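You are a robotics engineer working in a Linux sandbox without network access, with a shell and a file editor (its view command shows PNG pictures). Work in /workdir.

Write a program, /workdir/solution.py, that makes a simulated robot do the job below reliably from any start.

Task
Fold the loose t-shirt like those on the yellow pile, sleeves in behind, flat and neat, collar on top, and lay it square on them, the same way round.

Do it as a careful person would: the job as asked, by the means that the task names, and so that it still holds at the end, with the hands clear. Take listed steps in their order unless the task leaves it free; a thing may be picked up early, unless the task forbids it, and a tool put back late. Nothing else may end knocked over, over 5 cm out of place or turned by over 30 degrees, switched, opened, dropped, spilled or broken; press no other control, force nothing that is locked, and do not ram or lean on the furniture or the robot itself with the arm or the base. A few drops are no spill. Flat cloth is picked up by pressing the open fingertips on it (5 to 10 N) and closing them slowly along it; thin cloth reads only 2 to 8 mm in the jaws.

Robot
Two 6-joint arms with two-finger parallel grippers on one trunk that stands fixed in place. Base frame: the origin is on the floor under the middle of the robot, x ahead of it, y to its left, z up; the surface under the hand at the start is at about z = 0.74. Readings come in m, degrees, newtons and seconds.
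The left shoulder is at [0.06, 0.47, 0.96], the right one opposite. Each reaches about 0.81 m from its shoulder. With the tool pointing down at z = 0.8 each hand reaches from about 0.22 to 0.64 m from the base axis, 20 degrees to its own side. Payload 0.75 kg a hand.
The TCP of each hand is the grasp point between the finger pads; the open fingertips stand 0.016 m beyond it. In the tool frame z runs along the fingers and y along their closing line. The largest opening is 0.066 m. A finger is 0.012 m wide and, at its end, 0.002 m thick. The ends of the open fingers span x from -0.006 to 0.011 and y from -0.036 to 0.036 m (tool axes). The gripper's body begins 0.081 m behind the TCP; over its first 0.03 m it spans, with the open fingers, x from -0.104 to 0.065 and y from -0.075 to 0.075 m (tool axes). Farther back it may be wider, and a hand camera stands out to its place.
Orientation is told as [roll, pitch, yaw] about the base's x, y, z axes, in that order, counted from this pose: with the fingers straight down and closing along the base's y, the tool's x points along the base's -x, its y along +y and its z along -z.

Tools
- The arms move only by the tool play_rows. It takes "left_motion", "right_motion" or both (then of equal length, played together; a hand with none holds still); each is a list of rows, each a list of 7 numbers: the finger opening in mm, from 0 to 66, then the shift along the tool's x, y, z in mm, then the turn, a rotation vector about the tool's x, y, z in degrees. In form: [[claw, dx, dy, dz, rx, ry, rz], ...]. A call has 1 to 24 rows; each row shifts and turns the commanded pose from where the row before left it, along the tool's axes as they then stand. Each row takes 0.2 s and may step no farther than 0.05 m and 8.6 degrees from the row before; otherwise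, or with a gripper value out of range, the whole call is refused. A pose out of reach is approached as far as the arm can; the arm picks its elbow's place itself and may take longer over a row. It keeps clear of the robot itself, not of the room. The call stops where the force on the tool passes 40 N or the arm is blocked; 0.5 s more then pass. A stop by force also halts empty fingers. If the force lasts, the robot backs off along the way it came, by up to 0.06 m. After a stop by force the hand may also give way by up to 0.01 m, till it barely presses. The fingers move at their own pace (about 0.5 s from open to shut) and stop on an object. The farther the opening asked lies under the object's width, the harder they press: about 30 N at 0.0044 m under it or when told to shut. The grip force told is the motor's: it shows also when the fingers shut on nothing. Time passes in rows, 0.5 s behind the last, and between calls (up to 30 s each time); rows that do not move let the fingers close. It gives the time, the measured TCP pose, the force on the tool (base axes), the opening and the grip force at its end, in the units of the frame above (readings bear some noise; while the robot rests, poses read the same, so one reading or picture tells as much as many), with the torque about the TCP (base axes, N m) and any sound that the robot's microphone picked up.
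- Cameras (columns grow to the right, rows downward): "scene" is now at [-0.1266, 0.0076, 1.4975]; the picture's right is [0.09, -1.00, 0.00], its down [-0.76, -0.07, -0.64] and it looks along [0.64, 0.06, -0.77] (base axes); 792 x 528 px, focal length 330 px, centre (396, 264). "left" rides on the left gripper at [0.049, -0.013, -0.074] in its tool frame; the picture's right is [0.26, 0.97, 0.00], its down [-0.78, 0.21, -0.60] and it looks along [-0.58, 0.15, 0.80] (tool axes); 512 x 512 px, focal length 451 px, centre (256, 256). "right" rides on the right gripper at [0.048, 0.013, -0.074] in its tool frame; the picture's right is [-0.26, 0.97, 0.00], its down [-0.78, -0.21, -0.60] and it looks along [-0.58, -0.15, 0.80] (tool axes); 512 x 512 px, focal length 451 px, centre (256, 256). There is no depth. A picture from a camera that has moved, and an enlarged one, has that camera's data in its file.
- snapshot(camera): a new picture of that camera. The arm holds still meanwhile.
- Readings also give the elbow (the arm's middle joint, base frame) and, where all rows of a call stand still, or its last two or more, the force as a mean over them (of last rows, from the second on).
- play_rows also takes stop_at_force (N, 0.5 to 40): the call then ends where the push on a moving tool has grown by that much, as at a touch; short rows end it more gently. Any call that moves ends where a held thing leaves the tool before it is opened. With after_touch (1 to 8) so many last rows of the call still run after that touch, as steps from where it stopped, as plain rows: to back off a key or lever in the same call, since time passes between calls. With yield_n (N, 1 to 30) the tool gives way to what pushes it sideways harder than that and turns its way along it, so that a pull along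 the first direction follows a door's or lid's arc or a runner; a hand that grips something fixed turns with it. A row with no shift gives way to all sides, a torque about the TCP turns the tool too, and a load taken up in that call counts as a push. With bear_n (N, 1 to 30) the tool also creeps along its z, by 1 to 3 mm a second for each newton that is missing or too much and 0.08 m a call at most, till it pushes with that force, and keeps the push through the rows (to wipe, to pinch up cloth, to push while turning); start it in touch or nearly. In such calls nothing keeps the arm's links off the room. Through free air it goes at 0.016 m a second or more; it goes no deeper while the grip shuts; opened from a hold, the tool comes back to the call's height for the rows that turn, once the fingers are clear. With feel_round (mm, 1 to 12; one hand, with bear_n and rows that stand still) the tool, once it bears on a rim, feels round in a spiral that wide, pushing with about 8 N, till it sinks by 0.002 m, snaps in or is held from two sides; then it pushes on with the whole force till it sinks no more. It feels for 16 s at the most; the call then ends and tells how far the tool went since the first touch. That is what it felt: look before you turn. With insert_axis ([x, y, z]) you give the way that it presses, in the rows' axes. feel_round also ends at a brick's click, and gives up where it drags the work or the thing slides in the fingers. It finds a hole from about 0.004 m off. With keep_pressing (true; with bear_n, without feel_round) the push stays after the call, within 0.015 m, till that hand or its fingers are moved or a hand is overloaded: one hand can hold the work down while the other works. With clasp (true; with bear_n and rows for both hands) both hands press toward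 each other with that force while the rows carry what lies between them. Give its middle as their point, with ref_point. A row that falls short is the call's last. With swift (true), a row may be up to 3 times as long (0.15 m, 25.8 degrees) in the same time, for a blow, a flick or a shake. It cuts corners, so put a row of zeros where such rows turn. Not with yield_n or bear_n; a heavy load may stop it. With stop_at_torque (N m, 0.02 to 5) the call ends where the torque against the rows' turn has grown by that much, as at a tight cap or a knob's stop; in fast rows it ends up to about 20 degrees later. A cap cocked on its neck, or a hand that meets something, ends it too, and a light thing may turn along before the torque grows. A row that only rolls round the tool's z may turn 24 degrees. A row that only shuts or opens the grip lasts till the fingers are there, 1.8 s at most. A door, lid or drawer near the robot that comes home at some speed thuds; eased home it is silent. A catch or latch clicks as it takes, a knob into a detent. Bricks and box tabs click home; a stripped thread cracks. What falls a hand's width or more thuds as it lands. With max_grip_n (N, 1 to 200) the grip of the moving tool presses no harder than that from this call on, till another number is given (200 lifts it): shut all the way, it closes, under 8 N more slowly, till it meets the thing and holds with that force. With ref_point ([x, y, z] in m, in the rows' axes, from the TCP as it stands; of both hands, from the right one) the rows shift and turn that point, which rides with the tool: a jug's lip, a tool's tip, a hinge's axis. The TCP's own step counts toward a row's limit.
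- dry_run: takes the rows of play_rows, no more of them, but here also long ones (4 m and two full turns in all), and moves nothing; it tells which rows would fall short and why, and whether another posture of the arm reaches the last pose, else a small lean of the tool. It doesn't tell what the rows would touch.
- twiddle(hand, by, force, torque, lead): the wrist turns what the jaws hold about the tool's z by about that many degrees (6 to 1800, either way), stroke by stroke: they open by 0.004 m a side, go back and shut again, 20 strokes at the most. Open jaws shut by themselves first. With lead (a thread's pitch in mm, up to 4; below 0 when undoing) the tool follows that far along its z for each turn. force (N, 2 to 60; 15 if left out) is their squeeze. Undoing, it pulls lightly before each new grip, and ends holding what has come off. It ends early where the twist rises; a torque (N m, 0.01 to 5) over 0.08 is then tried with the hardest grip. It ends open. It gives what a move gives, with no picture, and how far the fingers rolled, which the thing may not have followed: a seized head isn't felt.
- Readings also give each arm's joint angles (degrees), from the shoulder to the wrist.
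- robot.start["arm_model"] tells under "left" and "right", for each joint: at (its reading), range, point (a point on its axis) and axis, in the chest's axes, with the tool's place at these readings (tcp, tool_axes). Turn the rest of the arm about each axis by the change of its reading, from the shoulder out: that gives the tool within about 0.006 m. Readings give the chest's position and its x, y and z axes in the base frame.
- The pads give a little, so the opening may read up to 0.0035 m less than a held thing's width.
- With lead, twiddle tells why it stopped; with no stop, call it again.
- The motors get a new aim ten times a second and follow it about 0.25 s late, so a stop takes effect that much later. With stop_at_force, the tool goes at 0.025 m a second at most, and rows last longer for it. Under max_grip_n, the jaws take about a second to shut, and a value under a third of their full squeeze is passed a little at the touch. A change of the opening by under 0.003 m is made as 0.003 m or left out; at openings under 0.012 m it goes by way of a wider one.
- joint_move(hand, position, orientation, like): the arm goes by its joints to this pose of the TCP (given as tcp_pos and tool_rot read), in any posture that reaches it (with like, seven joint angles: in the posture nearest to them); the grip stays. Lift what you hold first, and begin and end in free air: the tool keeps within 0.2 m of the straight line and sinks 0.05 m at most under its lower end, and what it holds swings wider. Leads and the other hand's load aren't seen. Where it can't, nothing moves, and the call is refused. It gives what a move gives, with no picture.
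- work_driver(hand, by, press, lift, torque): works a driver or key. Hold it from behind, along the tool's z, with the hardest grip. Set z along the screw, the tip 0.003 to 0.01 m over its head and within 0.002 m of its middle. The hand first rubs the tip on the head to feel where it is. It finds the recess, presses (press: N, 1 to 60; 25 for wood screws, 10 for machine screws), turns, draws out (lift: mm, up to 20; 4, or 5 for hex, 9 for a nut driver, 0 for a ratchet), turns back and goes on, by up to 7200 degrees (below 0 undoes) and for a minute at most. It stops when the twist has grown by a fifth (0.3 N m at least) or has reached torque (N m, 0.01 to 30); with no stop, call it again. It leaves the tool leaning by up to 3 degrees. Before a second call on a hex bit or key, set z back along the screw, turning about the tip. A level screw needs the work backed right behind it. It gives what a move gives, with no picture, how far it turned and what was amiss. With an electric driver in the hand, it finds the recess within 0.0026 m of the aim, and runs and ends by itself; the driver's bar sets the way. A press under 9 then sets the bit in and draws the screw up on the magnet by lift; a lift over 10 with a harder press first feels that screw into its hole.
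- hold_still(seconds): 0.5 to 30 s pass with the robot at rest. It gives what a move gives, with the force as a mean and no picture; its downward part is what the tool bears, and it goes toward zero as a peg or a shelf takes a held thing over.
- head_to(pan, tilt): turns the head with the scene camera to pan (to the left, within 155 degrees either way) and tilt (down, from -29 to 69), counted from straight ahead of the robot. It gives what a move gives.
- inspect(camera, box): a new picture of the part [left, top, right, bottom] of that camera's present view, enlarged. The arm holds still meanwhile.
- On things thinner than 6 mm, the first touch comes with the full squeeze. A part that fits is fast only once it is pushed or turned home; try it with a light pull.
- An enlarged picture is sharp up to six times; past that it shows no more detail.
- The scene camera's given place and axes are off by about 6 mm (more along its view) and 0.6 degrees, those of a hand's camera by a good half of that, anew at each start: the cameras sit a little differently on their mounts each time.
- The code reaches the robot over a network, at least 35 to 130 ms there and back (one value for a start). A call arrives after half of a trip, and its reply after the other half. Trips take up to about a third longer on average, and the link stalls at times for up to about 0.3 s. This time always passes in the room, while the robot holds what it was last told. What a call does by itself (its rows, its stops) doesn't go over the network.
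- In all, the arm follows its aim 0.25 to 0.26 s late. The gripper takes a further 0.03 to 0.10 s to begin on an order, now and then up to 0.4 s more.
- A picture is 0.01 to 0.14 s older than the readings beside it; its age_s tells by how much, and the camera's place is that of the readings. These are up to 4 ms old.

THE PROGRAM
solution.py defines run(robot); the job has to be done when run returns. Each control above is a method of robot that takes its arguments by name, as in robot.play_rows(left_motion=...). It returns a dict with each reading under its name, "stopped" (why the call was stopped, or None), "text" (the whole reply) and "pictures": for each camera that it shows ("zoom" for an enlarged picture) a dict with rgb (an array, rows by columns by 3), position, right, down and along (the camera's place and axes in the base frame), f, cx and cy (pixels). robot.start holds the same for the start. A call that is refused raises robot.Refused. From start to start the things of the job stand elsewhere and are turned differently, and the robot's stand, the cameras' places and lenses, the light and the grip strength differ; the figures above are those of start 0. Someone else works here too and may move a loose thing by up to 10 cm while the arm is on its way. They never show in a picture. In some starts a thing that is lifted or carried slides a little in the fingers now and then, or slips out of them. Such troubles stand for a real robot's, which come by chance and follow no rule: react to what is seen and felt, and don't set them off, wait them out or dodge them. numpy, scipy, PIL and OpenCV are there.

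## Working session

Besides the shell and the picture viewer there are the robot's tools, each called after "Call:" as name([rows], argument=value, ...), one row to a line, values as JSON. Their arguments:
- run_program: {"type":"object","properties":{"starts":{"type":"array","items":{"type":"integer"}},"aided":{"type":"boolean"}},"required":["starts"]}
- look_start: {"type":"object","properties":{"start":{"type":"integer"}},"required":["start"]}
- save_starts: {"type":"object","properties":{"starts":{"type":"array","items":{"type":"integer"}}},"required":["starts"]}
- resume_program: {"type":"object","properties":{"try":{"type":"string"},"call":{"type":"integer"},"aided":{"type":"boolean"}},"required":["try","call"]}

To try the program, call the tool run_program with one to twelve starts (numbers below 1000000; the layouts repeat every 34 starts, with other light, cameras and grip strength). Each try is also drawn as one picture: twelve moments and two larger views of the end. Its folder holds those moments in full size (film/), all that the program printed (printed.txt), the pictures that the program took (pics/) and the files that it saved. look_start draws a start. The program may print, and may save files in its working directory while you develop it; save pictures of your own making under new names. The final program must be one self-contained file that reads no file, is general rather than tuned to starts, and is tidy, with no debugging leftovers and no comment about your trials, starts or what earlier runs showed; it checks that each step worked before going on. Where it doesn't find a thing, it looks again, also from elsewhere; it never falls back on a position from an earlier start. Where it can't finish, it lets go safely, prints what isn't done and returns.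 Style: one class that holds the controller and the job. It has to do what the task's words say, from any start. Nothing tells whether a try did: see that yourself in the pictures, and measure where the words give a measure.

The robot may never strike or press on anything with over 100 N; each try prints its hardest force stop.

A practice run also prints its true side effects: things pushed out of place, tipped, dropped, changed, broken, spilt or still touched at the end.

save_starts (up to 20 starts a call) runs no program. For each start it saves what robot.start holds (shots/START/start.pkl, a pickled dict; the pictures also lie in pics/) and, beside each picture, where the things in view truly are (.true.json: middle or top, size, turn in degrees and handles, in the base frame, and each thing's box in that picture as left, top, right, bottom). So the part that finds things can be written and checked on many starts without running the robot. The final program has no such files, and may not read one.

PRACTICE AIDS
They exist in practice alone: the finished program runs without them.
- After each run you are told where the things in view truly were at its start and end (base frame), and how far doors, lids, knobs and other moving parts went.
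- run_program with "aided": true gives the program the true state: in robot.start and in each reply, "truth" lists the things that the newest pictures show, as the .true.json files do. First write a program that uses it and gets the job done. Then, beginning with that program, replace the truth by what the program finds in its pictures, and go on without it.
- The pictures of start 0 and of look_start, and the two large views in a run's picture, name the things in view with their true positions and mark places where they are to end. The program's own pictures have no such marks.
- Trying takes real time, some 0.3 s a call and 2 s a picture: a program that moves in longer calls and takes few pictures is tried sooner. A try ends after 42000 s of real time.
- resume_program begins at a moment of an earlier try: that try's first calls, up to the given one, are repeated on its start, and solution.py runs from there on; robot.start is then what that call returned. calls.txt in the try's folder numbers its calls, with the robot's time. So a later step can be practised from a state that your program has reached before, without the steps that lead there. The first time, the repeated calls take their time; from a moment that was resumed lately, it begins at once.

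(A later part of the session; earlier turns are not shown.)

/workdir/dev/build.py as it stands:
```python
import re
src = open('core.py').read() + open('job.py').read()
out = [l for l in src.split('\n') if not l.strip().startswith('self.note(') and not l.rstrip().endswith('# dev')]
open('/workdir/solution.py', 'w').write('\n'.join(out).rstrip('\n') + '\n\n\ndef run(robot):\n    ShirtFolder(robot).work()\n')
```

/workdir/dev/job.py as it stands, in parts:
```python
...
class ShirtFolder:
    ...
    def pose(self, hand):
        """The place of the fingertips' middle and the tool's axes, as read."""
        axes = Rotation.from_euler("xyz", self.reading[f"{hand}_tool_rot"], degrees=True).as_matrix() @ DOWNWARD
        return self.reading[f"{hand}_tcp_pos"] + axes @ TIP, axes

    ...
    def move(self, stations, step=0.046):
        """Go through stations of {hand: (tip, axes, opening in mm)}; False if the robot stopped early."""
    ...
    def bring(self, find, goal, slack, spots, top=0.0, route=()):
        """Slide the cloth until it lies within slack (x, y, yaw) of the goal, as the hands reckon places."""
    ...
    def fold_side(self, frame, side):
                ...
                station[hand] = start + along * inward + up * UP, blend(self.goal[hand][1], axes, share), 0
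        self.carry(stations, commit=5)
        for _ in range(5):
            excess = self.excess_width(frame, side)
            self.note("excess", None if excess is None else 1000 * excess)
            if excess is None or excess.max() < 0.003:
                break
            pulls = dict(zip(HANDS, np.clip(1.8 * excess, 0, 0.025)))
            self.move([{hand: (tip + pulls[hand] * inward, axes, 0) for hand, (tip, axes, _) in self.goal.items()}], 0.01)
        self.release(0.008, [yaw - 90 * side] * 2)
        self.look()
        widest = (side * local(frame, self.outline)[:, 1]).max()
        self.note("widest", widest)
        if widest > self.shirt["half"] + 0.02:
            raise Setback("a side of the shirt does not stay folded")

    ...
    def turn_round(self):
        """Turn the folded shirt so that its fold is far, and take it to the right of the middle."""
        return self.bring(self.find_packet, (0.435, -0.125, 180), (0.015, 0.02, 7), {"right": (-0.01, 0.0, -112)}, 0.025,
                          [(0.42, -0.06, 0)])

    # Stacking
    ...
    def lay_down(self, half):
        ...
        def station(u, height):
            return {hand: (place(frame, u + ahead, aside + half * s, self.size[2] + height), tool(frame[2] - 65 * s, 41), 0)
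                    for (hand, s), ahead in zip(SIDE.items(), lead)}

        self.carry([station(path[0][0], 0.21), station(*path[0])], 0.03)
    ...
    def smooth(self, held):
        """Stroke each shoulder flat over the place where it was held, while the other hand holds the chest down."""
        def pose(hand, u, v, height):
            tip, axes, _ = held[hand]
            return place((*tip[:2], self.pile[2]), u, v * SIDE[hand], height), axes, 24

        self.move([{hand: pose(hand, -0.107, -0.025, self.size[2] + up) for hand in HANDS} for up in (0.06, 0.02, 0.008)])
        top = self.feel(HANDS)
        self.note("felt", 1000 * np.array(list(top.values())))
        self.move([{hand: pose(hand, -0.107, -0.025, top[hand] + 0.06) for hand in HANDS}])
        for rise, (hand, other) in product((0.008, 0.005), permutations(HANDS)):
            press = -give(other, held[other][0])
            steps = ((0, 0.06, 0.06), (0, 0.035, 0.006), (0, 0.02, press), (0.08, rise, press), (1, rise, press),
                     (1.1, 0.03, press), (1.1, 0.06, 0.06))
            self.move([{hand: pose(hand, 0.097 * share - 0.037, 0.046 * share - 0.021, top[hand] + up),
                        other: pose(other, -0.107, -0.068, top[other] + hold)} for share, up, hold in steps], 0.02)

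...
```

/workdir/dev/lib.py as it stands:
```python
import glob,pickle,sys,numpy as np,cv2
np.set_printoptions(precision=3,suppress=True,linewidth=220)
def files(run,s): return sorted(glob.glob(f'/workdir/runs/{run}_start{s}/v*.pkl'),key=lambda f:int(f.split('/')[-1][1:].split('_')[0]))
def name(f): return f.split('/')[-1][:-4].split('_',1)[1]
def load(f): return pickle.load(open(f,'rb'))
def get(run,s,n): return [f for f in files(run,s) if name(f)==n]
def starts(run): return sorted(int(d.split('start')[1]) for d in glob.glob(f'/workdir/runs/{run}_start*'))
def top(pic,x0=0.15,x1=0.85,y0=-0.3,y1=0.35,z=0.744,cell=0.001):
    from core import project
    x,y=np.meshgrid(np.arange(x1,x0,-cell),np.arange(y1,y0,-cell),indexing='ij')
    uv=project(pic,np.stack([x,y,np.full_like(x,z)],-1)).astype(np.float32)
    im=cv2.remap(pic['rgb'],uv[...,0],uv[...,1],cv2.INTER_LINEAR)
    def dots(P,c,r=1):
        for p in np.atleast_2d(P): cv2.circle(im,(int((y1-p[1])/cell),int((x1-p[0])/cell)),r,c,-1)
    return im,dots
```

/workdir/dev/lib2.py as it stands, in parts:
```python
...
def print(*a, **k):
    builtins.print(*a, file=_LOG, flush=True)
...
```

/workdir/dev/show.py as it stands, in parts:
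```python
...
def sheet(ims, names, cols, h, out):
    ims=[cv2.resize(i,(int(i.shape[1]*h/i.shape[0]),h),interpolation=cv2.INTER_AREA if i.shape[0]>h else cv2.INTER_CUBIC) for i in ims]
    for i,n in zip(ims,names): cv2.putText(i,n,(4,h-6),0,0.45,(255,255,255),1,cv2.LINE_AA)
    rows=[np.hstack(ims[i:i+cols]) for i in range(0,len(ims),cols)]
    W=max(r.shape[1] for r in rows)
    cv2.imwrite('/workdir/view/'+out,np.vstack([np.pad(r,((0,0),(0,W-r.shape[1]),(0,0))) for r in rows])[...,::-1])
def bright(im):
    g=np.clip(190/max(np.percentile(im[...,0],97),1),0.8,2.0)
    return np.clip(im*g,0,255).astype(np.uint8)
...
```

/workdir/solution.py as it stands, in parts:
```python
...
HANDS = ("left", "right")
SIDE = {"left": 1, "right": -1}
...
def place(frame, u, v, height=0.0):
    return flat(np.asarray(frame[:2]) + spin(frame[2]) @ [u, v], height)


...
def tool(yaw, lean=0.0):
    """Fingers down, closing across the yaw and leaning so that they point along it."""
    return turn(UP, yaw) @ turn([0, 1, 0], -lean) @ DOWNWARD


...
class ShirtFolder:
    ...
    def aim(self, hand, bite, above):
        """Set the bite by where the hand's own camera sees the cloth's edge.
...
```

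```bash
cd /workdir/dev; python3 - <<'E'
s=open('job.py').read()
def rep(a,b):
    global s
    assert s.count(a)==1,a
    s=s.replace(a,b)
rep('''            self.move([{hand: (tip + pulls[hand] * inward, axes, 0) for hand, (tip, axes, _) in self.goal.items()}], 0.01)
''','''            self.move([{hand: (tip + pulls[hand] * inward, axes, 0)
                        for hand, (tip, axes, _) in self.goal.items()}], 0.01)
''')
rep('''        return self.bring(self.find_packet, (0.435, -0.125, 180), (0.015, 0.02, 7), {"right": (-0.01, 0.0, -112)}, 0.025,
                          [(0.42, -0.06, 0)])
''','''        return self.bring(self.find_packet, (0.435, -0.125, 180), (0.015, 0.02, 7),
                          {"right": (-0.01, 0.0, -112)}, 0.025, [(0.42, -0.06, 0)])
''')
rep('''            return {hand: (place(frame, u + ahead, aside + half * s, self.size[2] + height), tool(frame[2] - 65 * s, 41), 0)
                    for (hand, s), ahead in zip(SIDE.items(), lead)}
''','''            return {hand: (place(frame, u + ahead, aside + half * s, self.size[2] + height),
                           tool(frame[2] - 65 * s, 41), 0) for (hand, s), ahead in zip(SIDE.items(), lead)}
''')
rep('''        self.move([{hand: pose(hand, -0.107, -0.025, self.size[2] + up) for hand in HANDS} for up in (0.06, 0.02, 0.008)])
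''','''        self.move([{hand: pose(hand, -0.107, -0.025, self.size[2] + up) for hand in HANDS}
                   for up in (0.06, 0.02, 0.008)])
''')
open('job.py','w').write(s)
E
python3 build.py; awk 'length>120{print FILENAME": "FNR": "length}' ../solution.py; ls ../runs | tail -14; ls ../runs/019_start51 | head -120 | tr '\n' ' '; grep -n "tips\|aim" ../runs/019_start51/log.txt
```

```text
018_start8
018_start9
019_start35
019_start36
019_start39
019_start41
019_start45
019_start46
019_start47
019_start48
019_start50
019_start51
019_start52
019_start53
calls.txt film film.png log.txt pics printed.txt solution.py v01_Alook.pkl v02_Aabove_left.pkl v03_Aabove_right.pkl v04_Ahover.pkl v05_Alook.pkl v06_Ahover.pkl v07_Aabove_left.pkl v08_Aabove_right.pkl v09_Apressed_left.pkl v10_Apressed_right.pkl v11_Apinched_left.pkl v12_Apinched_right.pkl v13_Aheld.pkl v14_Alook.pkl v15_Blook.pkl v16_Bhover.pkl v17_Blook.pkl v18_Bhover.pkl v19_Babove_left.pkl v20_Babove_right.pkl v21_Bpressed_left.pkl v22_Bpressed_right.pkl v23_Bpinched_left.pkl v24_Bpinched_right.pkl v25_Bheld.pkl v26_Bheld.pkl v27_Bheld.pkl v28_Blook.pkl v29_Hlook.pkl v30_Hhover.pkl v31_Hlook.pkl v32_Hhover.pkl v33_Habove_left.pkl v34_Habove_right.pkl v35_Hpressed_left.pkl v36_Hpressed_right.pkl v37_Hpinched_left.pkl v38_Hpinched_right.pkl v39_Hheld.pkl v40_Hheld.pkl v41_Hlook.pkl v42_Llook.pkl v43_Lhover.pkl v44_Llook.pkl v45_Lhover.pkl v46_Llook.pkl v47_Lhover.pkl v48_Llook.pkl v49_Lhover.pkl v50_Labove_left.pkl v51_Labove_right.pkl v52_Lpressed_left.pkl v53_Lpressed_right.pkl v54_Lpinched_left.pkl v55_Lpinched_right.pkl v56_Lheld.pkl v57_Llifted_left.pkl v58_Llifted_right.pkl v59_Lhang.pkl v60_Lhang.pkl v61_Lheld.pkl v62_Lhang.pkl v63_Lheld.pkl v64_Lheld.pkl v65_Lheld.pkl v66_Lheld.pkl v67_Llast.pkl v68_Slook.pkl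 v69_Clook.pkl v70_Plook.pkl v71_Phover.pkl v72_Plook.pkl v73_Phover.pkl v74_Plook.pkl v75_Phover.pkl v76_Plook.pkl v77_Phover.pkl v78_Plook.pkl 24:aim left 78 [-16.   -1.7] [-16.   -1.7] 1.0
25:aim right 66 [-6.5 -1.5] [-6.5 -1.5] 1.0
63:aim left 73 [9.9 7.7] [-6.1  6. ] 1.0
64:aim right 61 [-1.74 -0.24] [-8.2 -1.7] 1.0
114:aim left 49 [ 3.  22.7] [-3.  28.8] 1.0
115:tips left 0.00600000000000004 [-1.754  3.916  0.   ]
116:aim right 70 [10.  10.3] [1.8 8.5] 1.0
117:tips right -0.00499999999999997 [1.842 7.103 0.   ]
191:aim left 42 [ -4.  -11.2] [-5.8 -7.3] 1.0
192:tips left -0.034999999999999996 [-15.868 -33.536   0.   ]
193:aim right 87 [-7.  13.8] [-5.1 20.9] 1.0
194:tips right -0.01699999999999998 [-4.283 18.816  0.   ]
```

```bash
cd /workdir/dev; cat > t55.py <<'E'
import pickle, glob, numpy as np, types
g={}; exec(compile(open('/workdir/solution.py').read(),'solution','exec'),g)
J,Bite,heading,flat=g['ShirtFolder'],g['Bite'],g['heading'],g['flat']
for st in (51,52,50):
    d=f'/workdir/runs/019_start{st}/'
    for tag in 'HL':
        for hand,s in g['SIDE'].items():
            f=sorted(glob.glob(d+f'v*_{tag}above_{hand}.pkl'))
            if not f: continue
            f=f[-1]; k=int(f.split('/v')[-1][:2]); P=pickle.load(open(f,'rb'))
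            hov=[x for x in sorted(glob.glob(d+f'v*_{tag}hover.pkl')) if int(x.split('/v')[-1][:2])<k][-1]
            H=pickle.load(open(hov,'rb'))
            class R:
                start=P['read']; Refused=Exception
                def snapshot(self,camera): return {'pictures':{camera:P['pic']}}
            j=J(R()); j.outline=P['outline']
            tip,axes=j.pose(hand); yaw=-90*s if tag=='H' else -112*s; out=180 if tag=='H' else 180-22*s
            edge=flat(j.outline[np.argmin(np.linalg.norm(j.outline-tip[:2],axis=1))])
            b=Bite(edge,out,yaw,lean=37,top=0.01); b.shift=np.zeros(3)
            j.aim(hand,b,H['pic']); print(st,tag,hand,(1000*b.shift).round(1))
E
python3 t55.py; cmp <(python3 build.py; cat ../solution.py) ../solution.py; tail -5 ../solution.py
```

```text
51 H left [-5.8  6.   0. ]
51 H right [1.5 7.  0. ]
51 L left [-3.4  3.5  0. ]
51 L right [-3.3 13.8  0. ]
50 H left [ -4.7 -11.    0. ]
50 H right [-19.4  -4.    0. ]
50 L left [ -8.  -17.2   0. ]
50 L right [-20.9  -2.    0. ]
        self.park()


def run(robot):
    ShirtFolder(robot).work()
```

Call:
run_program(starts=[20,21,22,23,24,25,26,27,28,29,30,31])

```text
start 20: the program ran to its end; ended at 299 s after 153 calls; force stops 0; side effects: none; picture: runs/020_start20/film.png
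truly, at the start (base frame, m): loose t-shirt middle [0.479, 0.049, 0.742], its own corners (two of the hem, then the upper outer ends) [[0.263, -0.138, 0.742], [0.234, 0.194, 0.742], [0.572, 0.31, 0.743], [0.616, -0.193, 0.743]], the middle of its top edge [0.681, 0.066, 0.742], 100% lying open; folded t-shirt middle [0.393, 0.45, 0.792], turned -92.0 degrees; folded t-shirt middle [0.396, 0.442, 0.771], turned -91.0 degrees; folded t-shirt middle [0.402, 0.446, 0.75], turned -93.0 degrees; watch strap box middle [0.328, -0.442, 0.748], turned -86.0 degrees; earphone box middle [0.428, -0.442, 0.748], turned -95.0 degrees
truly, at the end (base frame, m): loose t-shirt middle [0.383, 0.456, 0.814], its own corners (two of the hem, then the upper outer ends) [[0.481, 0.465, 0.811], [0.474, 0.41, 0.816], [0.378, 0.495, 0.816], [0.412, 0.404, 0.812]], the middle of its top edge [0.486, 0.449, 0.809], 25% lying open; folded t-shirt middle [0.4, 0.454, 0.792], turned -90.0 degrees; folded t-shirt middle [0.406, 0.448, 0.771], turned -89.0 degrees; folded t-shirt middle [0.407, 0.447, 0.75], turned -92.0 degrees; watch strap box middle [0.328, -0.442, 0.748], turned -86.0 degrees; earphone box middle [0.428, -0.442, 0.748], turned -95.0 degrees; kraft mailer left inner wall middle [0.343, -0.587, 0.741], turned to 0.0 degrees (shut 90.0, open 0.0); kraft mailer left wall top middle [0.343, -0.618, 0.741], turned to 0.0 degrees (shut 90.0, open 0.0)
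truly, parts that move: kraft mailer left inner wall turns from 90 (shut) to 0 (open) degrees: 0 at the start, 0 to 0 on the way, 0 at the end; kraft mailer left wall top turns from 90 (shut) to 0 (open) degrees: 0 at the start, 0 to 0 on the way, 0 at the end

start 21: the program ran to its end; ended at 239 s after 136 calls; force stops 0; side effects: none; picture: runs/020_start21/film.png
truly, at the start (base frame, m): loose t-shirt middle [0.479, 0.049, 0.742], its own corners (two of the hem, then the upper outer ends) [[0.263, -0.138, 0.742], [0.234, 0.194, 0.742], [0.572, 0.31, 0.743], [0.616, -0.193, 0.743]], the middle of its top edge [0.681, 0.066, 0.742], 100% lying open; folded t-shirt middle [0.506, 0.443, 0.792], turned -86.0 degrees; folded t-shirt middle [0.512, 0.44, 0.771], turned -85.0 degrees; folded t-shirt middle [0.517, 0.445, 0.75], turned -87.0 degrees; watch strap box middle [0.328, -0.442, 0.748], turned -86.0 degrees; earphone box middle [0.428, -0.442, 0.748], turned -95.0 degrees
truly, at the end (base frame, m): loose t-shirt middle [0.492, 0.444, 0.813], its own corners (two of the hem, then the upper outer ends) [[0.583, 0.489, 0.812], [0.592, 0.374, 0.812], [0.517, 0.472, 0.815], [0.529, 0.402, 0.811]], the middle of its top edge [0.601, 0.45, 0.804], 28% lying open; watch strap box middle [0.328, -0.442, 0.748], turned -86.0 degrees; earphone box middle [0.428, -0.442, 0.748], turned -95.0 degrees; folded t-shirt middle [0.507, 0.445, 0.792], turned -85.0 degrees; folded t-shirt middle [0.514, 0.444, 0.771], turned -84.0 degrees; folded t-shirt middle [0.517, 0.446, 0.75], turned -85.0 degrees; kraft mailer left inner wall middle [0.343, -0.587, 0.741], turned to 0.0 degrees (shut 90.0, open 0.0); kraft mailer left wall top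 middle [0.343, -0.618, 0.741], turned to 0.0 degrees (shut 90.0, open 0.0)
truly, parts that move: kraft mailer left inner wall turns from 90 (shut) to 0 (open) degrees: 0 at the start, 0 to 0 on the way, 0 at the end; kraft mailer left wall top turns from 90 (shut) to 0 (open) degrees: 0 at the start, 0 to 0 on the way, 0 at the end

start 22: the program ran to its end; ended at 270 s after 145 calls; force stops 0; side effects: none; picture: runs/020_start22/film.png
truly, at the start (base frame, m): loose t-shirt middle [0.479, 0.049, 0.742], its own corners (two of the hem, then the upper outer ends) [[0.263, -0.138, 0.742], [0.234, 0.194, 0.742], [0.572, 0.31, 0.743], [0.616, -0.193, 0.743]], the middle of its top edge [0.681, 0.066, 0.742], 100% lying open; folded t-shirt middle [0.436, 0.439, 0.792], turned -74.0 degrees; folded t-shirt middle [0.442, 0.435, 0.771], turned -73.0 degrees; earphone box middle [0.428, -0.442, 0.748], turned -95.0 degrees; watch strap box middle [0.328, -0.442, 0.748], turned -86.0 degrees; folded t-shirt middle [0.446, 0.445, 0.75], turned -76.0 degrees
truly, at the end (base frame, m): loose t-shirt middle [0.427, 0.444, 0.814], its own corners (two of the hem, then the upper outer ends) [[0.52, 0.493, 0.812], [0.526, 0.446, 0.818], [0.413, 0.465, 0.816], [0.472, 0.405, 0.812]], the middle of its top edge [0.521, 0.463, 0.808], 26% lying open; folded t-shirt middle [0.444, 0.441, 0.792], turned -72.0 degrees; folded t-shirt middle [0.45, 0.437, 0.771], turned -70.0 degrees; watch strap box middle [0.328, -0.442, 0.748], turned -86.0 degrees; folded t-shirt middle [0.452, 0.444, 0.75], turned -72.0 degrees; earphone box middle [0.428, -0.442, 0.748], turned -95.0 degrees; kraft mailer left inner wall middle [0.343, -0.587, 0.741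], turned to 0.0 degrees (shut 90.0, open 0.0); kraft mailer left wall top middle [0.343, -0.618, 0.741], turned to 0.0 degrees (shut 90.0, open 0.0)
truly, parts that move: kraft mailer left inner wall turns from 90 (shut) to 0 (open) degrees: 0 at the start, 0 to 0 on the way, 0 at the end; kraft mailer left wall top turns from 90 (shut) to 0 (open) degrees: 0 at the start, 0 to 0 on the way, 0 at the end; kraft mailer left outer wall turns from 90 (shut) to 0 (open) degrees: -0 at the start, -0 to -0 on the way, -0 at the end

start 23: the program ran to its end; ended at 296 s after 160 calls; force stops 0; side effects: none; picture: runs/020_start23/film.png
truly, at the start (base frame, m): loose t-shirt middle [0.479, 0.049, 0.742], its own corners (two of the hem, then the upper outer ends) [[0.263, -0.138, 0.742], [0.234, 0.194, 0.742], [0.572, 0.31, 0.743], [0.616, -0.193, 0.743]], the middle of its top edge [0.681, 0.066, 0.742], 100% lying open; folded t-shirt middle [0.514, 0.453, 0.792], turned -113.0 degrees; watch strap box middle [0.328, -0.442, 0.748], turned -86.0 degrees; folded t-shirt middle [0.513, 0.446, 0.771], turned -111.0 degrees; earphone box middle [0.428, -0.442, 0.748], turned -95.0 degrees
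truly, at the end (base frame, m): loose t-shirt middle [0.498, 0.463, 0.814], its own corners (two of the hem, then the upper outer ends) [[0.594, 0.45, 0.811], [0.565, 0.399, 0.817], [0.538, 0.502, 0.816], [0.493, 0.403, 0.812]], the middle of its top edge [0.588, 0.42, 0.809], 26% lying open; watch strap box middle [0.328, -0.442, 0.748], turned -86.0 degrees; folded t-shirt middle [0.515, 0.453, 0.792], turned -114.0 degrees; earphone box middle [0.428, -0.442, 0.748], turned -95.0 degrees; folded t-shirt middle [0.514, 0.448, 0.771], turned -113.0 degrees; folded t-shirt middle [0.521, 0.45, 0.75], turned -114.0 degrees; kraft mailer left inner wall middle [0.343, -0.587, 0.741], turned to 0.0 degrees (shut 90.0, open 0.0); kraft mailer left wall top middle [0.343, -0.618, 0.741], turned to 0.0 degrees (shut 90.0, open 0.0)
truly, parts that move: kraft mailer left inner wall turns from 90 (shut) to 0 (open) degrees: 0 at the start, 0 to 0 on the way, 0 at the end; kraft mailer left wall top turns from 90 (shut) to 0 (open) degrees: 0 at the start, 0 to 0 on the way, 0 at the end; kraft mailer left outer wall turns from 90 (shut) to 0 (open) degrees: -0 at the start, -0 to -0 on the way, -0 at the end

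start 24: the program ran to its end; ended at 283 s after 157 calls; force stops 0; side effects: none; picture: runs/020_start24/film.png
truly, at the start (base frame, m): loose t-shirt middle [0.479, 0.049, 0.742], its own corners (two of the hem, then the upper outer ends) [[0.263, -0.137, 0.742], [0.234, 0.194, 0.742], [0.572, 0.31, 0.743], [0.616, -0.193, 0.743]], the middle of its top edge [0.681, 0.066, 0.742], 100% lying open; folded t-shirt middle [0.504, 0.484, 0.792], turned -83.0 degrees; folded t-shirt middle [0.51, 0.483, 0.771], turned -82.0 degrees; folded t-shirt middle [0.515, 0.488, 0.75], turned -85.0 degrees
truly, at the end (base frame, m): loose t-shirt middle [0.502, 0.5, 0.814], its own corners (two of the hem, then the upper outer ends) [[0.595, 0.515, 0.811], [0.603, 0.483, 0.816], [0.545, 0.484, 0.815], [0.539, 0.454, 0.811]], the middle of its top edge [0.603, 0.502, 0.81], 25% lying open; watch strap box middle [0.328, -0.442, 0.748], turned -86.0 degrees; folded t-shirt middle [0.515, 0.493, 0.792], turned -86.0 degrees; earphone box middle [0.428, -0.442, 0.748], turned -95.0 degrees; folded t-shirt middle [0.521, 0.491, 0.771], turned -85.0 degrees; folded t-shirt middle [0.527, 0.484, 0.75], turned -86.0 degrees; kraft mailer left inner wall middle [0.343, -0.587, 0.741], turned to 0.0 degrees (shut 90.0, open 0.0)
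truly, parts that move: kraft mailer left inner wall turns from 90 (shut) to 0 (open) degrees: 0 at the start, 0 to 0 on the way, 0 at the end; kraft mailer left wall top turns from 90 (shut) to 0 (open) degrees: 0 at the start, 0 to 0 on the way, 0 at the end; kraft mailer left outer wall turns from 90 (shut) to 0 (open) degrees: -0 at the start, -0 to -0 on the way, -0 at the end

start 25: the program ran to its end; ended at 281 s after 150 calls; force stops 0; side effects: none; picture: runs/020_start25/film.png
truly, at the start (base frame, m): loose t-shirt middle [0.479, 0.049, 0.742], its own corners (two of the hem, then the upper outer ends) [[0.263, -0.138, 0.742], [0.234, 0.194, 0.742], [0.572, 0.31, 0.743], [0.616, -0.193, 0.743]], the middle of its top edge [0.681, 0.066, 0.742], 100% lying open; folded t-shirt middle [0.461, 0.465, 0.792], turned -80.0 degrees; folded t-shirt middle [0.467, 0.464, 0.771], turned -79.0 degrees; folded t-shirt middle [0.472, 0.471, 0.75], turned -81.0 degrees; watch strap box middle [0.328, -0.442, 0.748], turned -86.0 degrees; earphone box middle [0.428, -0.442, 0.748], turned -95.0 degrees
truly, at the end (base frame, m): loose t-shirt middle [0.449, 0.464, 0.814], its own corners (two of the hem, then the upper outer ends) [[0.541, 0.51, 0.816], [0.552, 0.441, 0.815], [0.492, 0.451, 0.808], [0.487, 0.515, 0.812]], the middle of its top edge [0.543, 0.49, 0.816], 26% lying open; folded t-shirt middle [0.465, 0.463, 0.792], turned -81.0 degrees; watch strap box middle [0.328, -0.442, 0.748], turned -86.0 degrees; folded t-shirt middle [0.472, 0.463, 0.771], turned -79.0 degrees; earphone box middle [0.428, -0.442, 0.748], turned -95.0 degrees; folded t-shirt middle [0.474, 0.468, 0.75], turned -79.0 degrees; kraft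 mailer left inner wall middle [0.343, -0.587, 0.741], turned to 0.0 degrees (shut 90.0, open 0.0); kraft mailer left wall top middle [0.343, -0.618, 0.741], turned to 0.0 degrees (shut 90.0, open 0.0)
truly, parts that move: kraft mailer left inner wall turns from 90 (shut) to 0 (open) degrees: 0 at the start, 0 to 0 on the way, 0 at the end; kraft mailer left wall top turns from 90 (shut) to 0 (open) degrees: 0 at the start, 0 to 0 on the way, 0 at the end

start 26: the program ran to its end; ended at 272 s after 159 calls; force stops 0; side effects: none; picture: runs/020_start26/film.png
truly, at the start (base frame, m): loose t-shirt middle [0.479, 0.049, 0.742], its own corners (two of the hem, then the upper outer ends) [[0.263, -0.138, 0.742], [0.234, 0.194, 0.742], [0.572, 0.31, 0.743], [0.616, -0.193, 0.743]], the middle of its top edge [0.681, 0.066, 0.742], 100% lying open; folded t-shirt middle [0.385, 0.461, 0.792], turned -73.0 degrees; folded t-shirt middle [0.391, 0.456, 0.771], turned -72.0 degrees; folded t-shirt middle [0.395, 0.465, 0.75], turned -74.0 degrees; watch strap box middle [0.328, -0.442, 0.748], turned -86.0 degrees; earphone box middle [0.428, -0.442, 0.748], turned -95.0 degrees
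truly, at the end (base frame, m): loose t-shirt middle [0.38, 0.466, 0.814], its own corners (two of the hem, then the upper outer ends) [[0.464, 0.514, 0.812], [0.472, 0.492, 0.812], [0.382, 0.536, 0.82], [0.435, 0.425, 0.812]], the middle of its top edge [0.476, 0.505, 0.813], 25% lying open; folded t-shirt middle [0.394, 0.467, 0.792], turned -68.0 degrees; folded t-shirt middle [0.4, 0.46, 0.771], turned -67.0 degrees; folded t-shirt middle [0.402, 0.466, 0.75], turned -68.0 degrees; watch strap box middle [0.328, -0.442, 0.748], turned -86.0 degrees; earphone box middle [0.428, -0.442, 0.748], turned -95.0 degrees; kraft mailer left inner wall middle [0.343, -0.587, 0.741], turned to 0.0 degrees (shut 90.0, open 0.0); kraft mailer left wall top middle [0.343, -0.618, 0.741], turned to 0.0 degrees (shut 90.0, open 0.0)
truly, parts that move: kraft mailer left inner wall turns from 90 (shut) to 0 (open) degrees: 0 at the start, 0 to 0 on the way, 0 at the end; kraft mailer left wall top turns from 90 (shut) to 0 (open) degrees: 0 at the start, 0 to 0 on the way, 0 at the end

start 27: the program ran to its end; ended at 264 s after 147 calls; force stops 0; side effects: none; picture: runs/020_start27/film.png
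truly, at the start (base frame, m): loose t-shirt middle [0.479, 0.049, 0.742], its own corners (two of the hem, then the upper outer ends) [[0.263, -0.138, 0.742], [0.234, 0.194, 0.742], [0.572, 0.31, 0.743], [0.616, -0.193, 0.743]], the middle of its top edge [0.681, 0.066, 0.742], 100% lying open; folded t-shirt middle [0.396, 0.419, 0.792], turned -88.0 degrees; folded t-shirt middle [0.403, 0.415, 0.771], turned -87.0 degrees; folded t-shirt middle [0.407, 0.419, 0.75], turned -89.0 degrees; watch strap box middle [0.328, -0.442, 0.748], turned -86.0 degrees; earphone box middle [0.428, -0.442, 0.748], turned -95.0 degrees
truly, at the end (base frame, m): loose t-shirt middle [0.379, 0.428, 0.813], its own corners (two of the hem, then the upper outer ends) [[0.475, 0.462, 0.815], [0.484, 0.399, 0.812], [0.397, 0.475, 0.815], [0.415, 0.386, 0.812]], the middle of its top edge [0.477, 0.437, 0.821], 27% lying open; folded t-shirt middle [0.393, 0.434, 0.792], turned -88.0 degrees; folded t-shirt middle [0.399, 0.431, 0.771], turned -87.0 degrees; folded t-shirt middle [0.403, 0.434, 0.75], turned -89.0 degrees; watch strap box middle [0.328, -0.442, 0.748], turned -86.0 degrees; earphone box middle [0.428, -0.442, 0.748], turned -95.0 degrees; kraft mailer left inner wall middle [0.343, -0.587, 0.741], turned to 0.0 degrees (shut 90.0, open 0.0); kraft mailer left wall top middle [0.343, -0.618, 0.741], turned to 0.0 degrees (shut 90.0, open 0.0)
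truly, parts that move: kraft mailer left inner wall turns from 90 (shut) to 0 (open) degrees: 0 at the start, 0 to 0 on the way, 0 at the end; kraft mailer left outer wall turns from 90 (shut) to 0 (open) degrees: -0 at the start, -0 to -0 on the way, -0 at the end; kraft mailer left wall top turns from 90 (shut) to 0 (open) degrees: 0 at the start, 0 to 0 on the way, 0 at the end

start 28: the program ran to its end; ended at 264 s after 155 calls; force stops 0; side effects: none; picture: runs/020_start28/film.png
truly, at the start (base frame, m): loose t-shirt middle [0.479, 0.049, 0.742], its own corners (two of the hem, then the upper outer ends) [[0.263, -0.138, 0.742], [0.234, 0.194, 0.742], [0.572, 0.31, 0.743], [0.616, -0.193, 0.743]], the middle of its top edge [0.681, 0.066, 0.742], 100% lying open; earphone box middle [0.428, -0.442, 0.748], turned -95.0 degrees; watch strap box middle [0.328, -0.442, 0.748], turned -86.0 degrees; folded t-shirt middle [0.379, 0.423, 0.792], turned -99.0 degrees; folded t-shirt middle [0.381, 0.409, 0.771], turned -98.0 degrees; folded t-shirt middle [0.387, 0.414, 0.75], turned -101.0 degrees
truly, at the end (base frame, m): loose t-shirt middle [0.362, 0.419, 0.813], its own corners (two of the hem, then the upper outer ends) [[0.461, 0.41, 0.818], [0.455, 0.367, 0.814], [0.399, 0.457, 0.816], [0.367, 0.359, 0.812]], the middle of its top edge [0.457, 0.391, 0.81], 26% lying open; folded t-shirt middle [0.388, 0.418, 0.792], turned -104.0 degrees; folded t-shirt middle [0.389, 0.406, 0.771], turned -103.0 degrees; folded t-shirt middle [0.394, 0.408, 0.75], turned -105.0 degrees; watch strap box middle [0.328, -0.442, 0.748], turned -86.0 degrees; earphone box middle [0.428, -0.442, 0.748], turned -95.0 degrees; kraft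 mailer left inner wall middle [0.343, -0.587, 0.741], turned to 0.0 degrees (shut 90.0, open 0.0); kraft mailer left wall top middle [0.343, -0.618, 0.741], turned to 0.0 degrees (shut 90.0, open 0.0)
truly, parts that move: kraft mailer left inner wall turns from 90 (shut) to 0 (open) degrees: 0 at the start, 0 to 0 on the way, 0 at the end; kraft mailer left wall top turns from 90 (shut) to 0 (open) degrees: 0 at the start, 0 to 0 on the way, 0 at the end

start 29: the program ran to its end; ended at 257 s after 150 calls; force stops 0; side effects: none; picture: runs/020_start29/film.png
truly, at the start (base frame, m): loose t-shirt middle [0.479, 0.049, 0.742], its own corners (two of the hem, then the upper outer ends) [[0.263, -0.138, 0.742], [0.234, 0.194, 0.742], [0.572, 0.31, 0.743], [0.616, -0.193, 0.743]], the middle of its top edge [0.681, 0.066, 0.742], 100% lying open; folded t-shirt middle [0.451, 0.459, 0.792], turned -100.0 degrees; folded t-shirt middle [0.453, 0.445, 0.771], turned -99.0 degrees; folded t-shirt middle [0.459, 0.451, 0.75], turned -102.0 degrees
truly, at the end (base frame, m): loose t-shirt middle [0.442, 0.453, 0.813], its own corners (two of the hem, then the upper outer ends) [[0.539, 0.461, 0.812], [0.538, 0.4, 0.811], [0.469, 0.493, 0.815], [0.463, 0.401, 0.812]], the middle of its top edge [0.549, 0.448, 0.81], 27% lying open; folded t-shirt middle [0.456, 0.456, 0.792], turned -96.0 degrees; folded t-shirt middle [0.458, 0.447, 0.771], turned -94.0 degrees; watch strap box middle [0.328, -0.442, 0.748], turned -86.0 degrees; folded t-shirt middle [0.463, 0.451, 0.75], turned -96.0 degrees; earphone box middle [0.428, -0.442, 0.748], turned -95.0 degrees; kraft mailer left inner wall middle [0.343, -0.587, 0.741], turned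 to 0.0 degrees (shut 90.0, open 0.0)
truly, parts that move: kraft mailer left inner wall turns from 90 (shut) to 0 (open) degrees: 0 at the start, 0 to 0 on the way, 0 at the end; kraft mailer left wall top turns from 90 (shut) to 0 (open) degrees: 0 at the start, 0 to 0 on the way, 0 at the end

start 30: the program ran to its end; ended at 272 s after 148 calls; force stops 0; side effects: none; picture: runs/020_start30/film.png
truly, at the start (base frame, m): loose t-shirt middle [0.479, 0.049, 0.742], its own corners (two of the hem, then the upper outer ends) [[0.263, -0.137, 0.742], [0.234, 0.194, 0.742], [0.572, 0.31, 0.743], [0.616, -0.193, 0.743]], the middle of its top edge [0.681, 0.066, 0.742], 100% lying open; folded t-shirt middle [0.432, 0.456, 0.792], turned -68.0 degrees; folded t-shirt middle [0.438, 0.447, 0.771], turned -67.0 degrees; folded t-shirt middle [0.441, 0.457, 0.75], turned -69.0 degrees
truly, at the end (base frame, m): loose t-shirt middle [0.424, 0.451, 0.813], its own corners (two of the hem, then the upper outer ends) [[0.501, 0.521, 0.812], [0.522, 0.468, 0.811], [0.418, 0.513, 0.817], [0.472, 0.416, 0.812]], the middle of its top edge [0.52, 0.48, 0.811], 27% lying open; folded t-shirt middle [0.441, 0.452, 0.792], turned -62.0 degrees; folded t-shirt middle [0.446, 0.444, 0.771], turned -61.0 degrees; watch strap box middle [0.328, -0.442, 0.748], turned -86.0 degrees; folded t-shirt middle [0.449, 0.446, 0.75], turned -63.0 degrees; earphone box middle [0.428, -0.442, 0.748], turned -95.0 degrees; kraft mailer left inner wall middle [0.343, -0.587, 0.741], turned to 0.0 degrees (shut 90.0, open 0.0); kraft mailer left wall top middle [0.343, -0.618, 0.741], turned to 0.0 degrees (shut 90.0, open 0.0)
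truly, parts that move: kraft mailer left inner wall turns from 90 (shut) to 0 (open) degrees: 0 at the start, 0 to 0 on the way, 0 at the end; kraft mailer left wall top turns from 90 (shut) to 0 (open) degrees: 0 at the start, 0 to 0 on the way, 0 at the end

start 31: the program ran to its end; ended at 275 s after 140 calls; force stops 0; side effects: none; picture: runs/020_start31/film.png
truly, at the start (base frame, m): loose t-shirt middle [0.479, 0.049, 0.742], its own corners (two of the hem, then the upper outer ends) [[0.263, -0.138, 0.742], [0.234, 0.194, 0.742], [0.572, 0.31, 0.743], [0.616, -0.193, 0.743]], the middle of its top edge [0.681, 0.066, 0.742], 100% lying open; folded t-shirt middle [0.446, 0.46, 0.792], turned -101.0 degrees; folded t-shirt middle [0.448, 0.445, 0.771], turned -100.0 degrees; folded t-shirt middle [0.454, 0.451, 0.75], turned -102.0 degrees
truly, at the end (base frame, m): loose t-shirt middle [0.441, 0.458, 0.813], its own corners (two of the hem, then the upper outer ends) [[0.538, 0.475, 0.812], [0.538, 0.401, 0.812], [0.472, 0.491, 0.816], [0.465, 0.413, 0.812]], the middle of its top edge [0.545, 0.448, 0.811], 27% lying open; folded t-shirt middle [0.458, 0.457, 0.792], turned -95.0 degrees; folded t-shirt middle [0.461, 0.447, 0.771], turned -94.0 degrees; watch strap box middle [0.328, -0.442, 0.748], turned -86.0 degrees; folded t-shirt middle [0.466, 0.45, 0.75], turned -95.0 degrees; earphone box middle [0.428, -0.442, 0.748], turned -95.0 degrees; kraft mailer left inner wall middle [0.343, -0.587, 0.741], turned to 0.0 degrees (shut 90.0, open 0.0); kraft mailer left wall top middle [0.343, -0.618, 0.741], turned to 0.0 degrees (shut 90.0, open 0.0)
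truly, parts that move: kraft mailer left inner wall turns from 90 (shut) to 0 (open) degrees: 0 at the start, 0 to 0 on the way, 0 at the end; kraft mailer left wall top turns from 90 (shut) to 0 (open) degrees: 0 at the start, 0 to 0 on the way, 0 at the end; kraft mailer left outer wall turns from 90 (shut) to 0 (open) degrees: -0 at the start, -0 to -0 on the way, -0 at the end
```

```bash
cd /workdir/runs; for s in 20 21 22 23 24 25 26 27 28 29 30 31; do echo -n "$s: "; cat 020_start$s/printed.txt | head -3; echo; done; ls 020_start20 020_start20/film; ls 020_start20/pics | tr '\n' ' '; cat /workdir/dev/show.py; head -20 020_start20/calls.txt | cut -c1-200
```

```text
20: 
21: 
22: 
23: 
24: 
25: 
26: 
27: 
28: 
29: 
30: 
31: 
020_start20:
calls.txt
film
film.png
pics
printed.txt
solution.py

020_start20/film:
00_0s.png
01_18s.png
02_32s.png
03_68s.png
04_94s.png
05_112s.png
06_134s.png
07_162s.png
08_201s.png
09_238s.png
10_266s.png
11_299s.png
000_left.json 000_left.png 000_right.json 000_right.png 000_scene.json 000_scene.png 003_scene.json 003_scene.png 004_zoom.json 004_zoom.png 006_left.json 006_left.png 007_right.json 007_right.png 008_zoom.json 008_zoom.png 013_zoom.json 013_zoom.png 016_zoom.json 016_zoom.png 020_zoom.json 020_zoom.png 023_zoom.json 023_zoom.png 024_left.json 024_left.png 025_right.json 025_right.png 030_zoom.json 030_zoom.png 032_zoom.json 032_zoom.png 036_zoom.json 036_zoom.png 038_zoom.json 038_zoom.png 041_zoom.json 041_zoom.png 045_zoom.json 045_zoom.png 047_zoom.json 047_zoom.png 048_left.json 048_left.png 049_right.json 049_right.png 055_zoom.json 055_zoom.png 057_zoom.json 057_zoom.png 060_zoom.json 060_zoom.png 064_zoom.json 064_zoom.png 066_zoom.json 066_zoom.png 069_zoom.json 069_zoom.png 073_zoom.json 073_zoom.png 075_zoom.json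 075_zoom.png 076_left.json 076_left.png 077_right.json 077_right.png 082_zoom.json 082_zoom.png 084_zoom.json 084_zoom.png 088_zoom.json 088_zoom.png 090_zoom.json 090_zoom.png 093_zoom.json 093_zoom.png 098_zoom.json 098_zoom.png 100_zoom.json 100_zoom.png 104_zoom.json 104_zoom.png 106_zoom.json 106_zoom.png 116_zoom.json 116_zoom.png 118_zoom.json 118_zoom.png 119_left.json 119_left.png 120_right.json 120_right.png 125_zoom.json 125_zoom.png 130_zoom.json 130_zoom.png 133_zoom.json 133_zoom.png 135_zoom.json 135_zoom.png 137_zoom.json 137_zoom.png 160_zoom.json 160_zoom.png 162_zoom.json 162_zoom.png 165_zoom.json 165_zoom.png 168_zoom.json 168_zoom.png 170_zoom.json 170_zoom.png 174_zoom.json 174_zoom.png 176_zoom.json 176_zoom.png 180_zoom.json 180_zoom.png """show.py out cols height mode patterns... ; mode raw|ortho; patterns are globs of pkl files under runs/"""
import sys, glob, pickle, numpy as np, cv2
from geo import ortho
def load(f): return pickle.load(open(f,'rb'))['pic']
def sheet(ims, names, cols, h, out):
    ims=[cv2.resize(i,(int(i.shape[1]*h/i.shape[0]),h),interpolation=cv2.INTER_AREA if i.shape[0]>h else cv2.INTER_CUBIC) for i in ims]
    for i,n in zip(ims,names): cv2.putText(i,n,(4,h-6),0,0.45,(255,255,255),1,cv2.LINE_AA)
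    rows=[np.hstack(ims[i:i+cols]) for i in range(0,len(ims),cols)]
    W=max(r.shape[1] for r in rows)
    cv2.imwrite('/workdir/view/'+out,np.vstack([np.pad(r,((0,0),(0,W-r.shape[1]),(0,0))) for r in rows])[...,::-1])
def bright(im):
    g=np.clip(190/max(np.percentile(im[...,0],97),1),0.8,2.0)
    return np.clip(im*g,0,255).astype(np.uint8)
if __name__=='__main__':
    out,cols,h,mode=sys.argv[1],int(sys.argv[2]),int(sys.argv[3]),sys.argv[4]
    files=[f for p in sys.argv[5:] for f in sorted(glob.glob('/workdir/runs/'+p+'.pkl'),key=lambda f:(int(f.split('/')[-2].split('start')[1].split('_')[0]) if 'start' in f.split('/')[-2] else 0,f))]
    ims=[]
    for f in files:
        p=load(f)
        if mode=='raw': im=p['rgb']
        elif mode=='ortho': im=ortho(p,z=0.748,x=(0.2,0.75),y=(-0.24,0.32))
        elif mode=='strip': im=ortho(p,z=0.75,x=(0.2,0.75),y=(-0.16,0.22))
        elif mode=='pile': im=ortho(p,z=0.81,x=(0.22,0.68),y=(0.24,0.66))
        elif mode=='packet': im=ortho(p,z=0.755,x=(0.2,0.75),y=(-0.15,0.35))
        ims.append(bright(im))
    sheet(ims,[f.split('/')[-2].split('start')[-1]+':'+f.split('/')[-1][:-4] for f in files],cols,h,out)
def tool_of(p,h):
    from lib import rpy2R
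    st=pickle.load(open('/workdir/shots/0/start.pkl','rb')); q=st['pictures'][h]
    R=rpy2R(st[h+'_tool_rot']); M=R.T@np.stack([q['right'],q['down'],q['along']],1); o=R.T@(q['position']-st[h+'_tcp_pos'])
    R=np.stack([p['right'],p['down'],p['along']],1)@M.T
    return p['position']-R@o,R
1 2.0 s play_rows
2 3.2 s head_to
3 3.3 s snapshot
4 3.4 s inspect
5 6.7 s play_rows
6 6.8 s snapshot
7 6.9 s snapshot
8 7.0 s inspect
9 13.1 s play_rows
10 14.9 s play_rows
11 18.0 s play_rows
12 18.1 s inspect
13 21.5 s play_rows
14 21.6 s inspect
15 24.2 s play_rows
16 27.8 s play_rows
17 27.8 s inspect
18 31.8 s play_rows
19 31.9 s inspect
20 32.0 s snapshot
```

View /workdir/runs/020_start20/film.png

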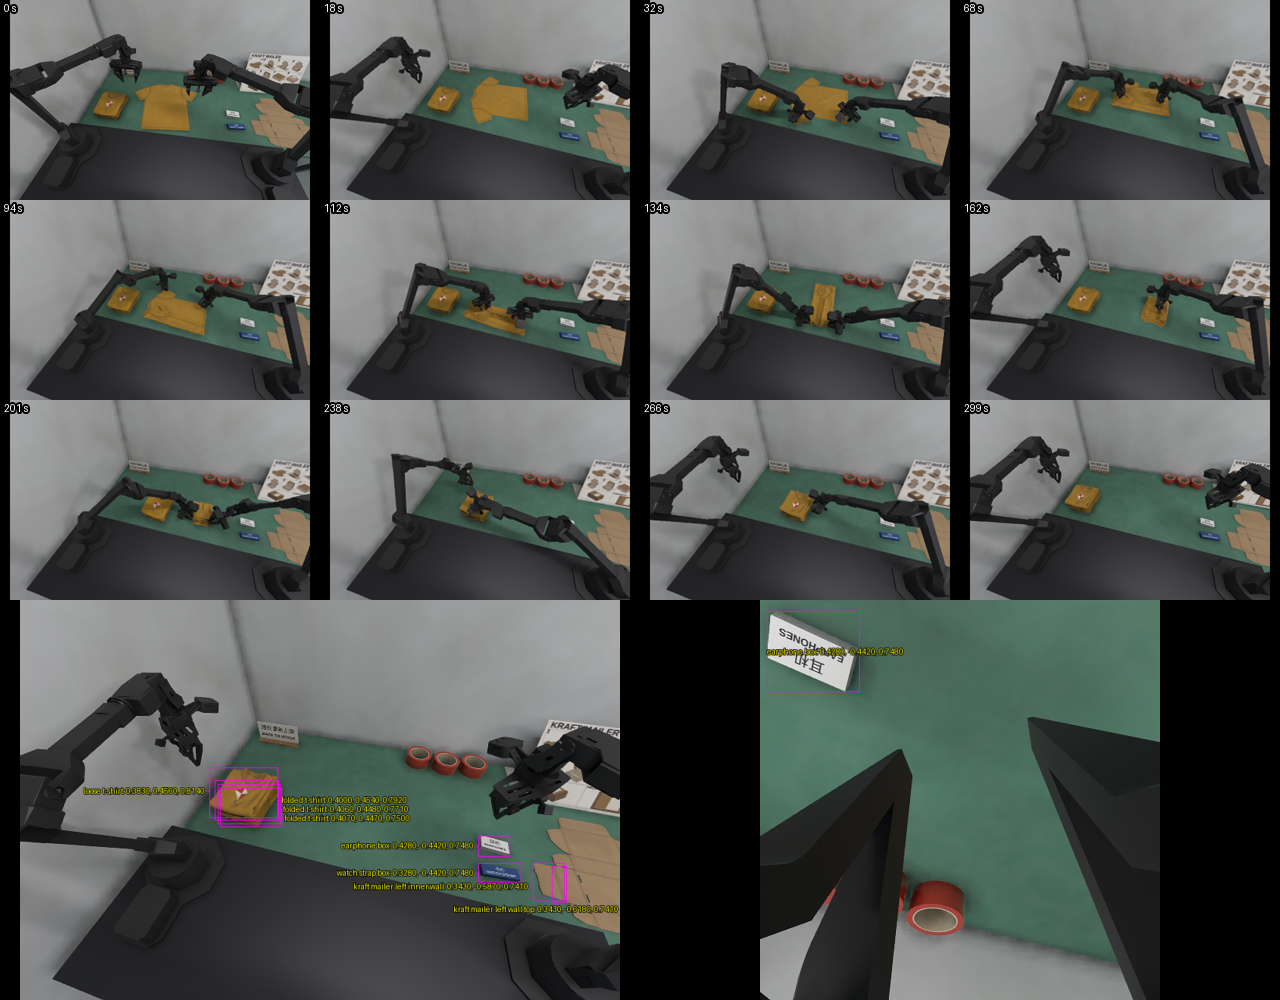

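```bash
cd /workdir/dev; cat ../runs/020_start20/pics/180_zoom.json; echo; sed -n 1,30p geo.py | grep -n "def ortho" -A12; cat > u1.py <<'E'
import sys, glob, json, numpy as np, cv2
from show import sheet, bright
g={}; exec(compile(open('/workdir/solution.py').read(),'solution','exec'),g)
def load(f):
    j=json.load(open(f[:-4]+'.json')); p={k:(np.array(v) if isinstance(v,list) else v) for k,v in j.items()}
    p['rgb']=cv2.imread(f)[...,::-1].copy(); return p
def zooms(run,s): return sorted(glob.glob(f'/workdir/runs/{run}_start{s}/pics/*_zoom.png'))
def top(p,frame,z,r=0.15,cell=0.00075):
    u,v=np.meshgrid(np.arange(r,-r,-cell),np.arange(r,-r,-cell),indexing='ij')
    P=np.stack([u,v],-1)@g['spin'](frame[2]).T+frame[:2]
    uv=g['project'](p,np.dstack([P,np.full_like(u,z)])).astype(np.float32)
    return cv2.remap(p['rgb'],uv[...,0],uv[...,1],cv2.INTER_CUBIC)
E
python3 -c "
import json;print(json.load(open('/workdir/runs/020_start20/pics/180_zoom.json')).keys())"
```

```text
{"position": [-0.1289, 0.021, 1.4978], "right": [0.2601, -0.9656, 0.0], "down": [-0.7386, -0.199, -0.6441], "along": [0.6219, 0.1676, -0.7649], "f": 683.2, "cx": 382.3, "cy": 201.7, "age_s": 0.049}
7:def ortho(pic, z=0.742, x=(0.15,0.85), y=(-0.35,0.70), res=0.001, grid=True):
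8-    xs=np.arange(x[1],x[0],-res); ys=np.arange(y[1],y[0],-res)
9-    X,Y=np.meshgrid(xs,ys,indexing='ij')
10-    uv=proj(pic,np.stack([X,Y,np.full_like(X,z)],-1)).astype(np.float32)
11-    im=cv2.remap(pic['rgb'],uv[...,0],uv[...,1],cv2.INTER_CUBIC)
12-    if grid:
13-        for gx in np.arange(np.ceil(x[0]*10)/10,x[1],0.1):
14-            for gy in np.arange(np.ceil(y[0]*10)/10,y[1],0.1):
15-                c=(int(round((y[1]-gy)/res)),int(round((x[1]-gx)/res)))
16-                cv2.drawMarker(im,c,(255,255,255),cv2.MARKER_CROSS,7,1)
17-        for gx in np.arange(np.ceil(x[0]*10)/10,x[1],0.1): cv2.putText(im,f'{gx:.1f}',(2,int((x[1]-gx)/res)),0,0.4,(0,255,255))
18-        for gy in np.arange(np.ceil(y[0]*10)/10,y[1],0.1): cv2.putText(im,f'{gy:.1f}',(int((y[1]-gy)/res),12),0,0.4,(0,255,255))
19-    return im
dict_keys(['position', 'right', 'down', 'along', 'f', 'cx', 'cy', 'age_s'])
```

```bash
cd /workdir/dev; cat > u2.py <<'E'
from u1 import *
# true end poses of the pile's top shirt; loose: middle, hem corners, neck
T={20:((.4,.454,0),(.383,.456),(.481,.465),(.474,.41),(.486,.449),(.393,.45,-2)),
21:((.507,.445,5),(.492,.444),(.583,.489),(.592,.374),(.601,.45),(.506,.443,4)),
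22:((.444,.441,18),(.427,.444),(.52,.493),(.526,.446),(.521,.463),(.436,.439,16)),
23:((.515,.453,-24),(.498,.463),(.594,.45),(.565,.399),(.588,.42),(.514,.453,-23)),
24:((.515,.493,4),(.502,.5),(.595,.515),(.603,.483),(.603,.502),(.504,.484,7)),
25:((.465,.463,9),(.449,.464),(.541,.51),(.552,.441),(.543,.49),(.461,.465,10)),
26:((.394,.467,22),(.38,.466),(.464,.514),(.472,.492),(.476,.505),(.385,.461,17)),
27:((.393,.434,2),(.379,.428),(.475,.462),(.484,.399),(.477,.437),(.396,.419,2)),
28:((.388,.418,-14),(.362,.419),(.461,.41),(.455,.367),(.457,.391),(.379,.423,-9)),
29:((.456,.456,-6),(.442,.453),(.539,.461),(.538,.4),(.549,.448),(.451,.459,-10)),
30:((.441,.452,28),(.424,.451),(.501,.521),(.522,.468),(.52,.48),(.432,.456,22)),
31:((.458,.457,-5),(.441,.458),(.538,.475),(.538,.401),(.545,.448),(.446,.46,-11))}
if __name__=='__main__':
  ims=[];names=[]
  for s,t in T.items():
    F=np.array(t[0],float); print(s,[(1000*g['local'](F,p)).round().astype(int).tolist() for p in t[1:5]],'pile moved',round(1000*np.hypot(*(F-t[5])[:2])),F[2]-t[5][2])
    im=bright(top(load(zooms('020',s)[-1]),F,0.817))
    cv2.rectangle(im,(200-126,200-153),(200+126,200+153),(255,255,255),1)
    ims.append(im); names.append(str(s))
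  sheet(ims,names,4,400,'a.png')
E
python3 u2.py
```

```text
20 [[-17, 2], [81, 11], [74, -44], [86, -5]] pile moved 8 2.0
21 [[-15, 0], [80, 37], [78, -78], [94, -3]] pile moved 2 1.0
22 [[-15, 8], [88, 26], [80, -21], [80, -3]] pile moved 8 2.0
23 [[-20, 2], [73, 29], [68, -29], [80, 0]] pile moved 1 -1.0
24 [[-12, 8], [81, 16], [87, -16], [88, 3]] pile moved 14 -3.0
25 [[-16, 3], [82, 35], [82, -35], [81, 14]] pile moved 4 -1.0
26 [[-13, 4], [83, 17], [82, -6], [90, 5]] pile moved 11 5.0
27 [[-14, -6], [83, 25], [90, -38], [84, 0]] pile moved 15 0.0
28 [[-25, -5], [73, 10], [77, -33], [73, -10]] pile moved 10 -5.0
29 [[-14, -4], [82, 14], [87, -47], [93, 2]] pile moved 6 4.0
30 [[-15, 7], [85, 33], [79, -24], [83, -12]] pile moved 10 6.0
31 [[-17, 0], [78, 25], [85, -49], [87, -1]] pile moved 12 6.0
```

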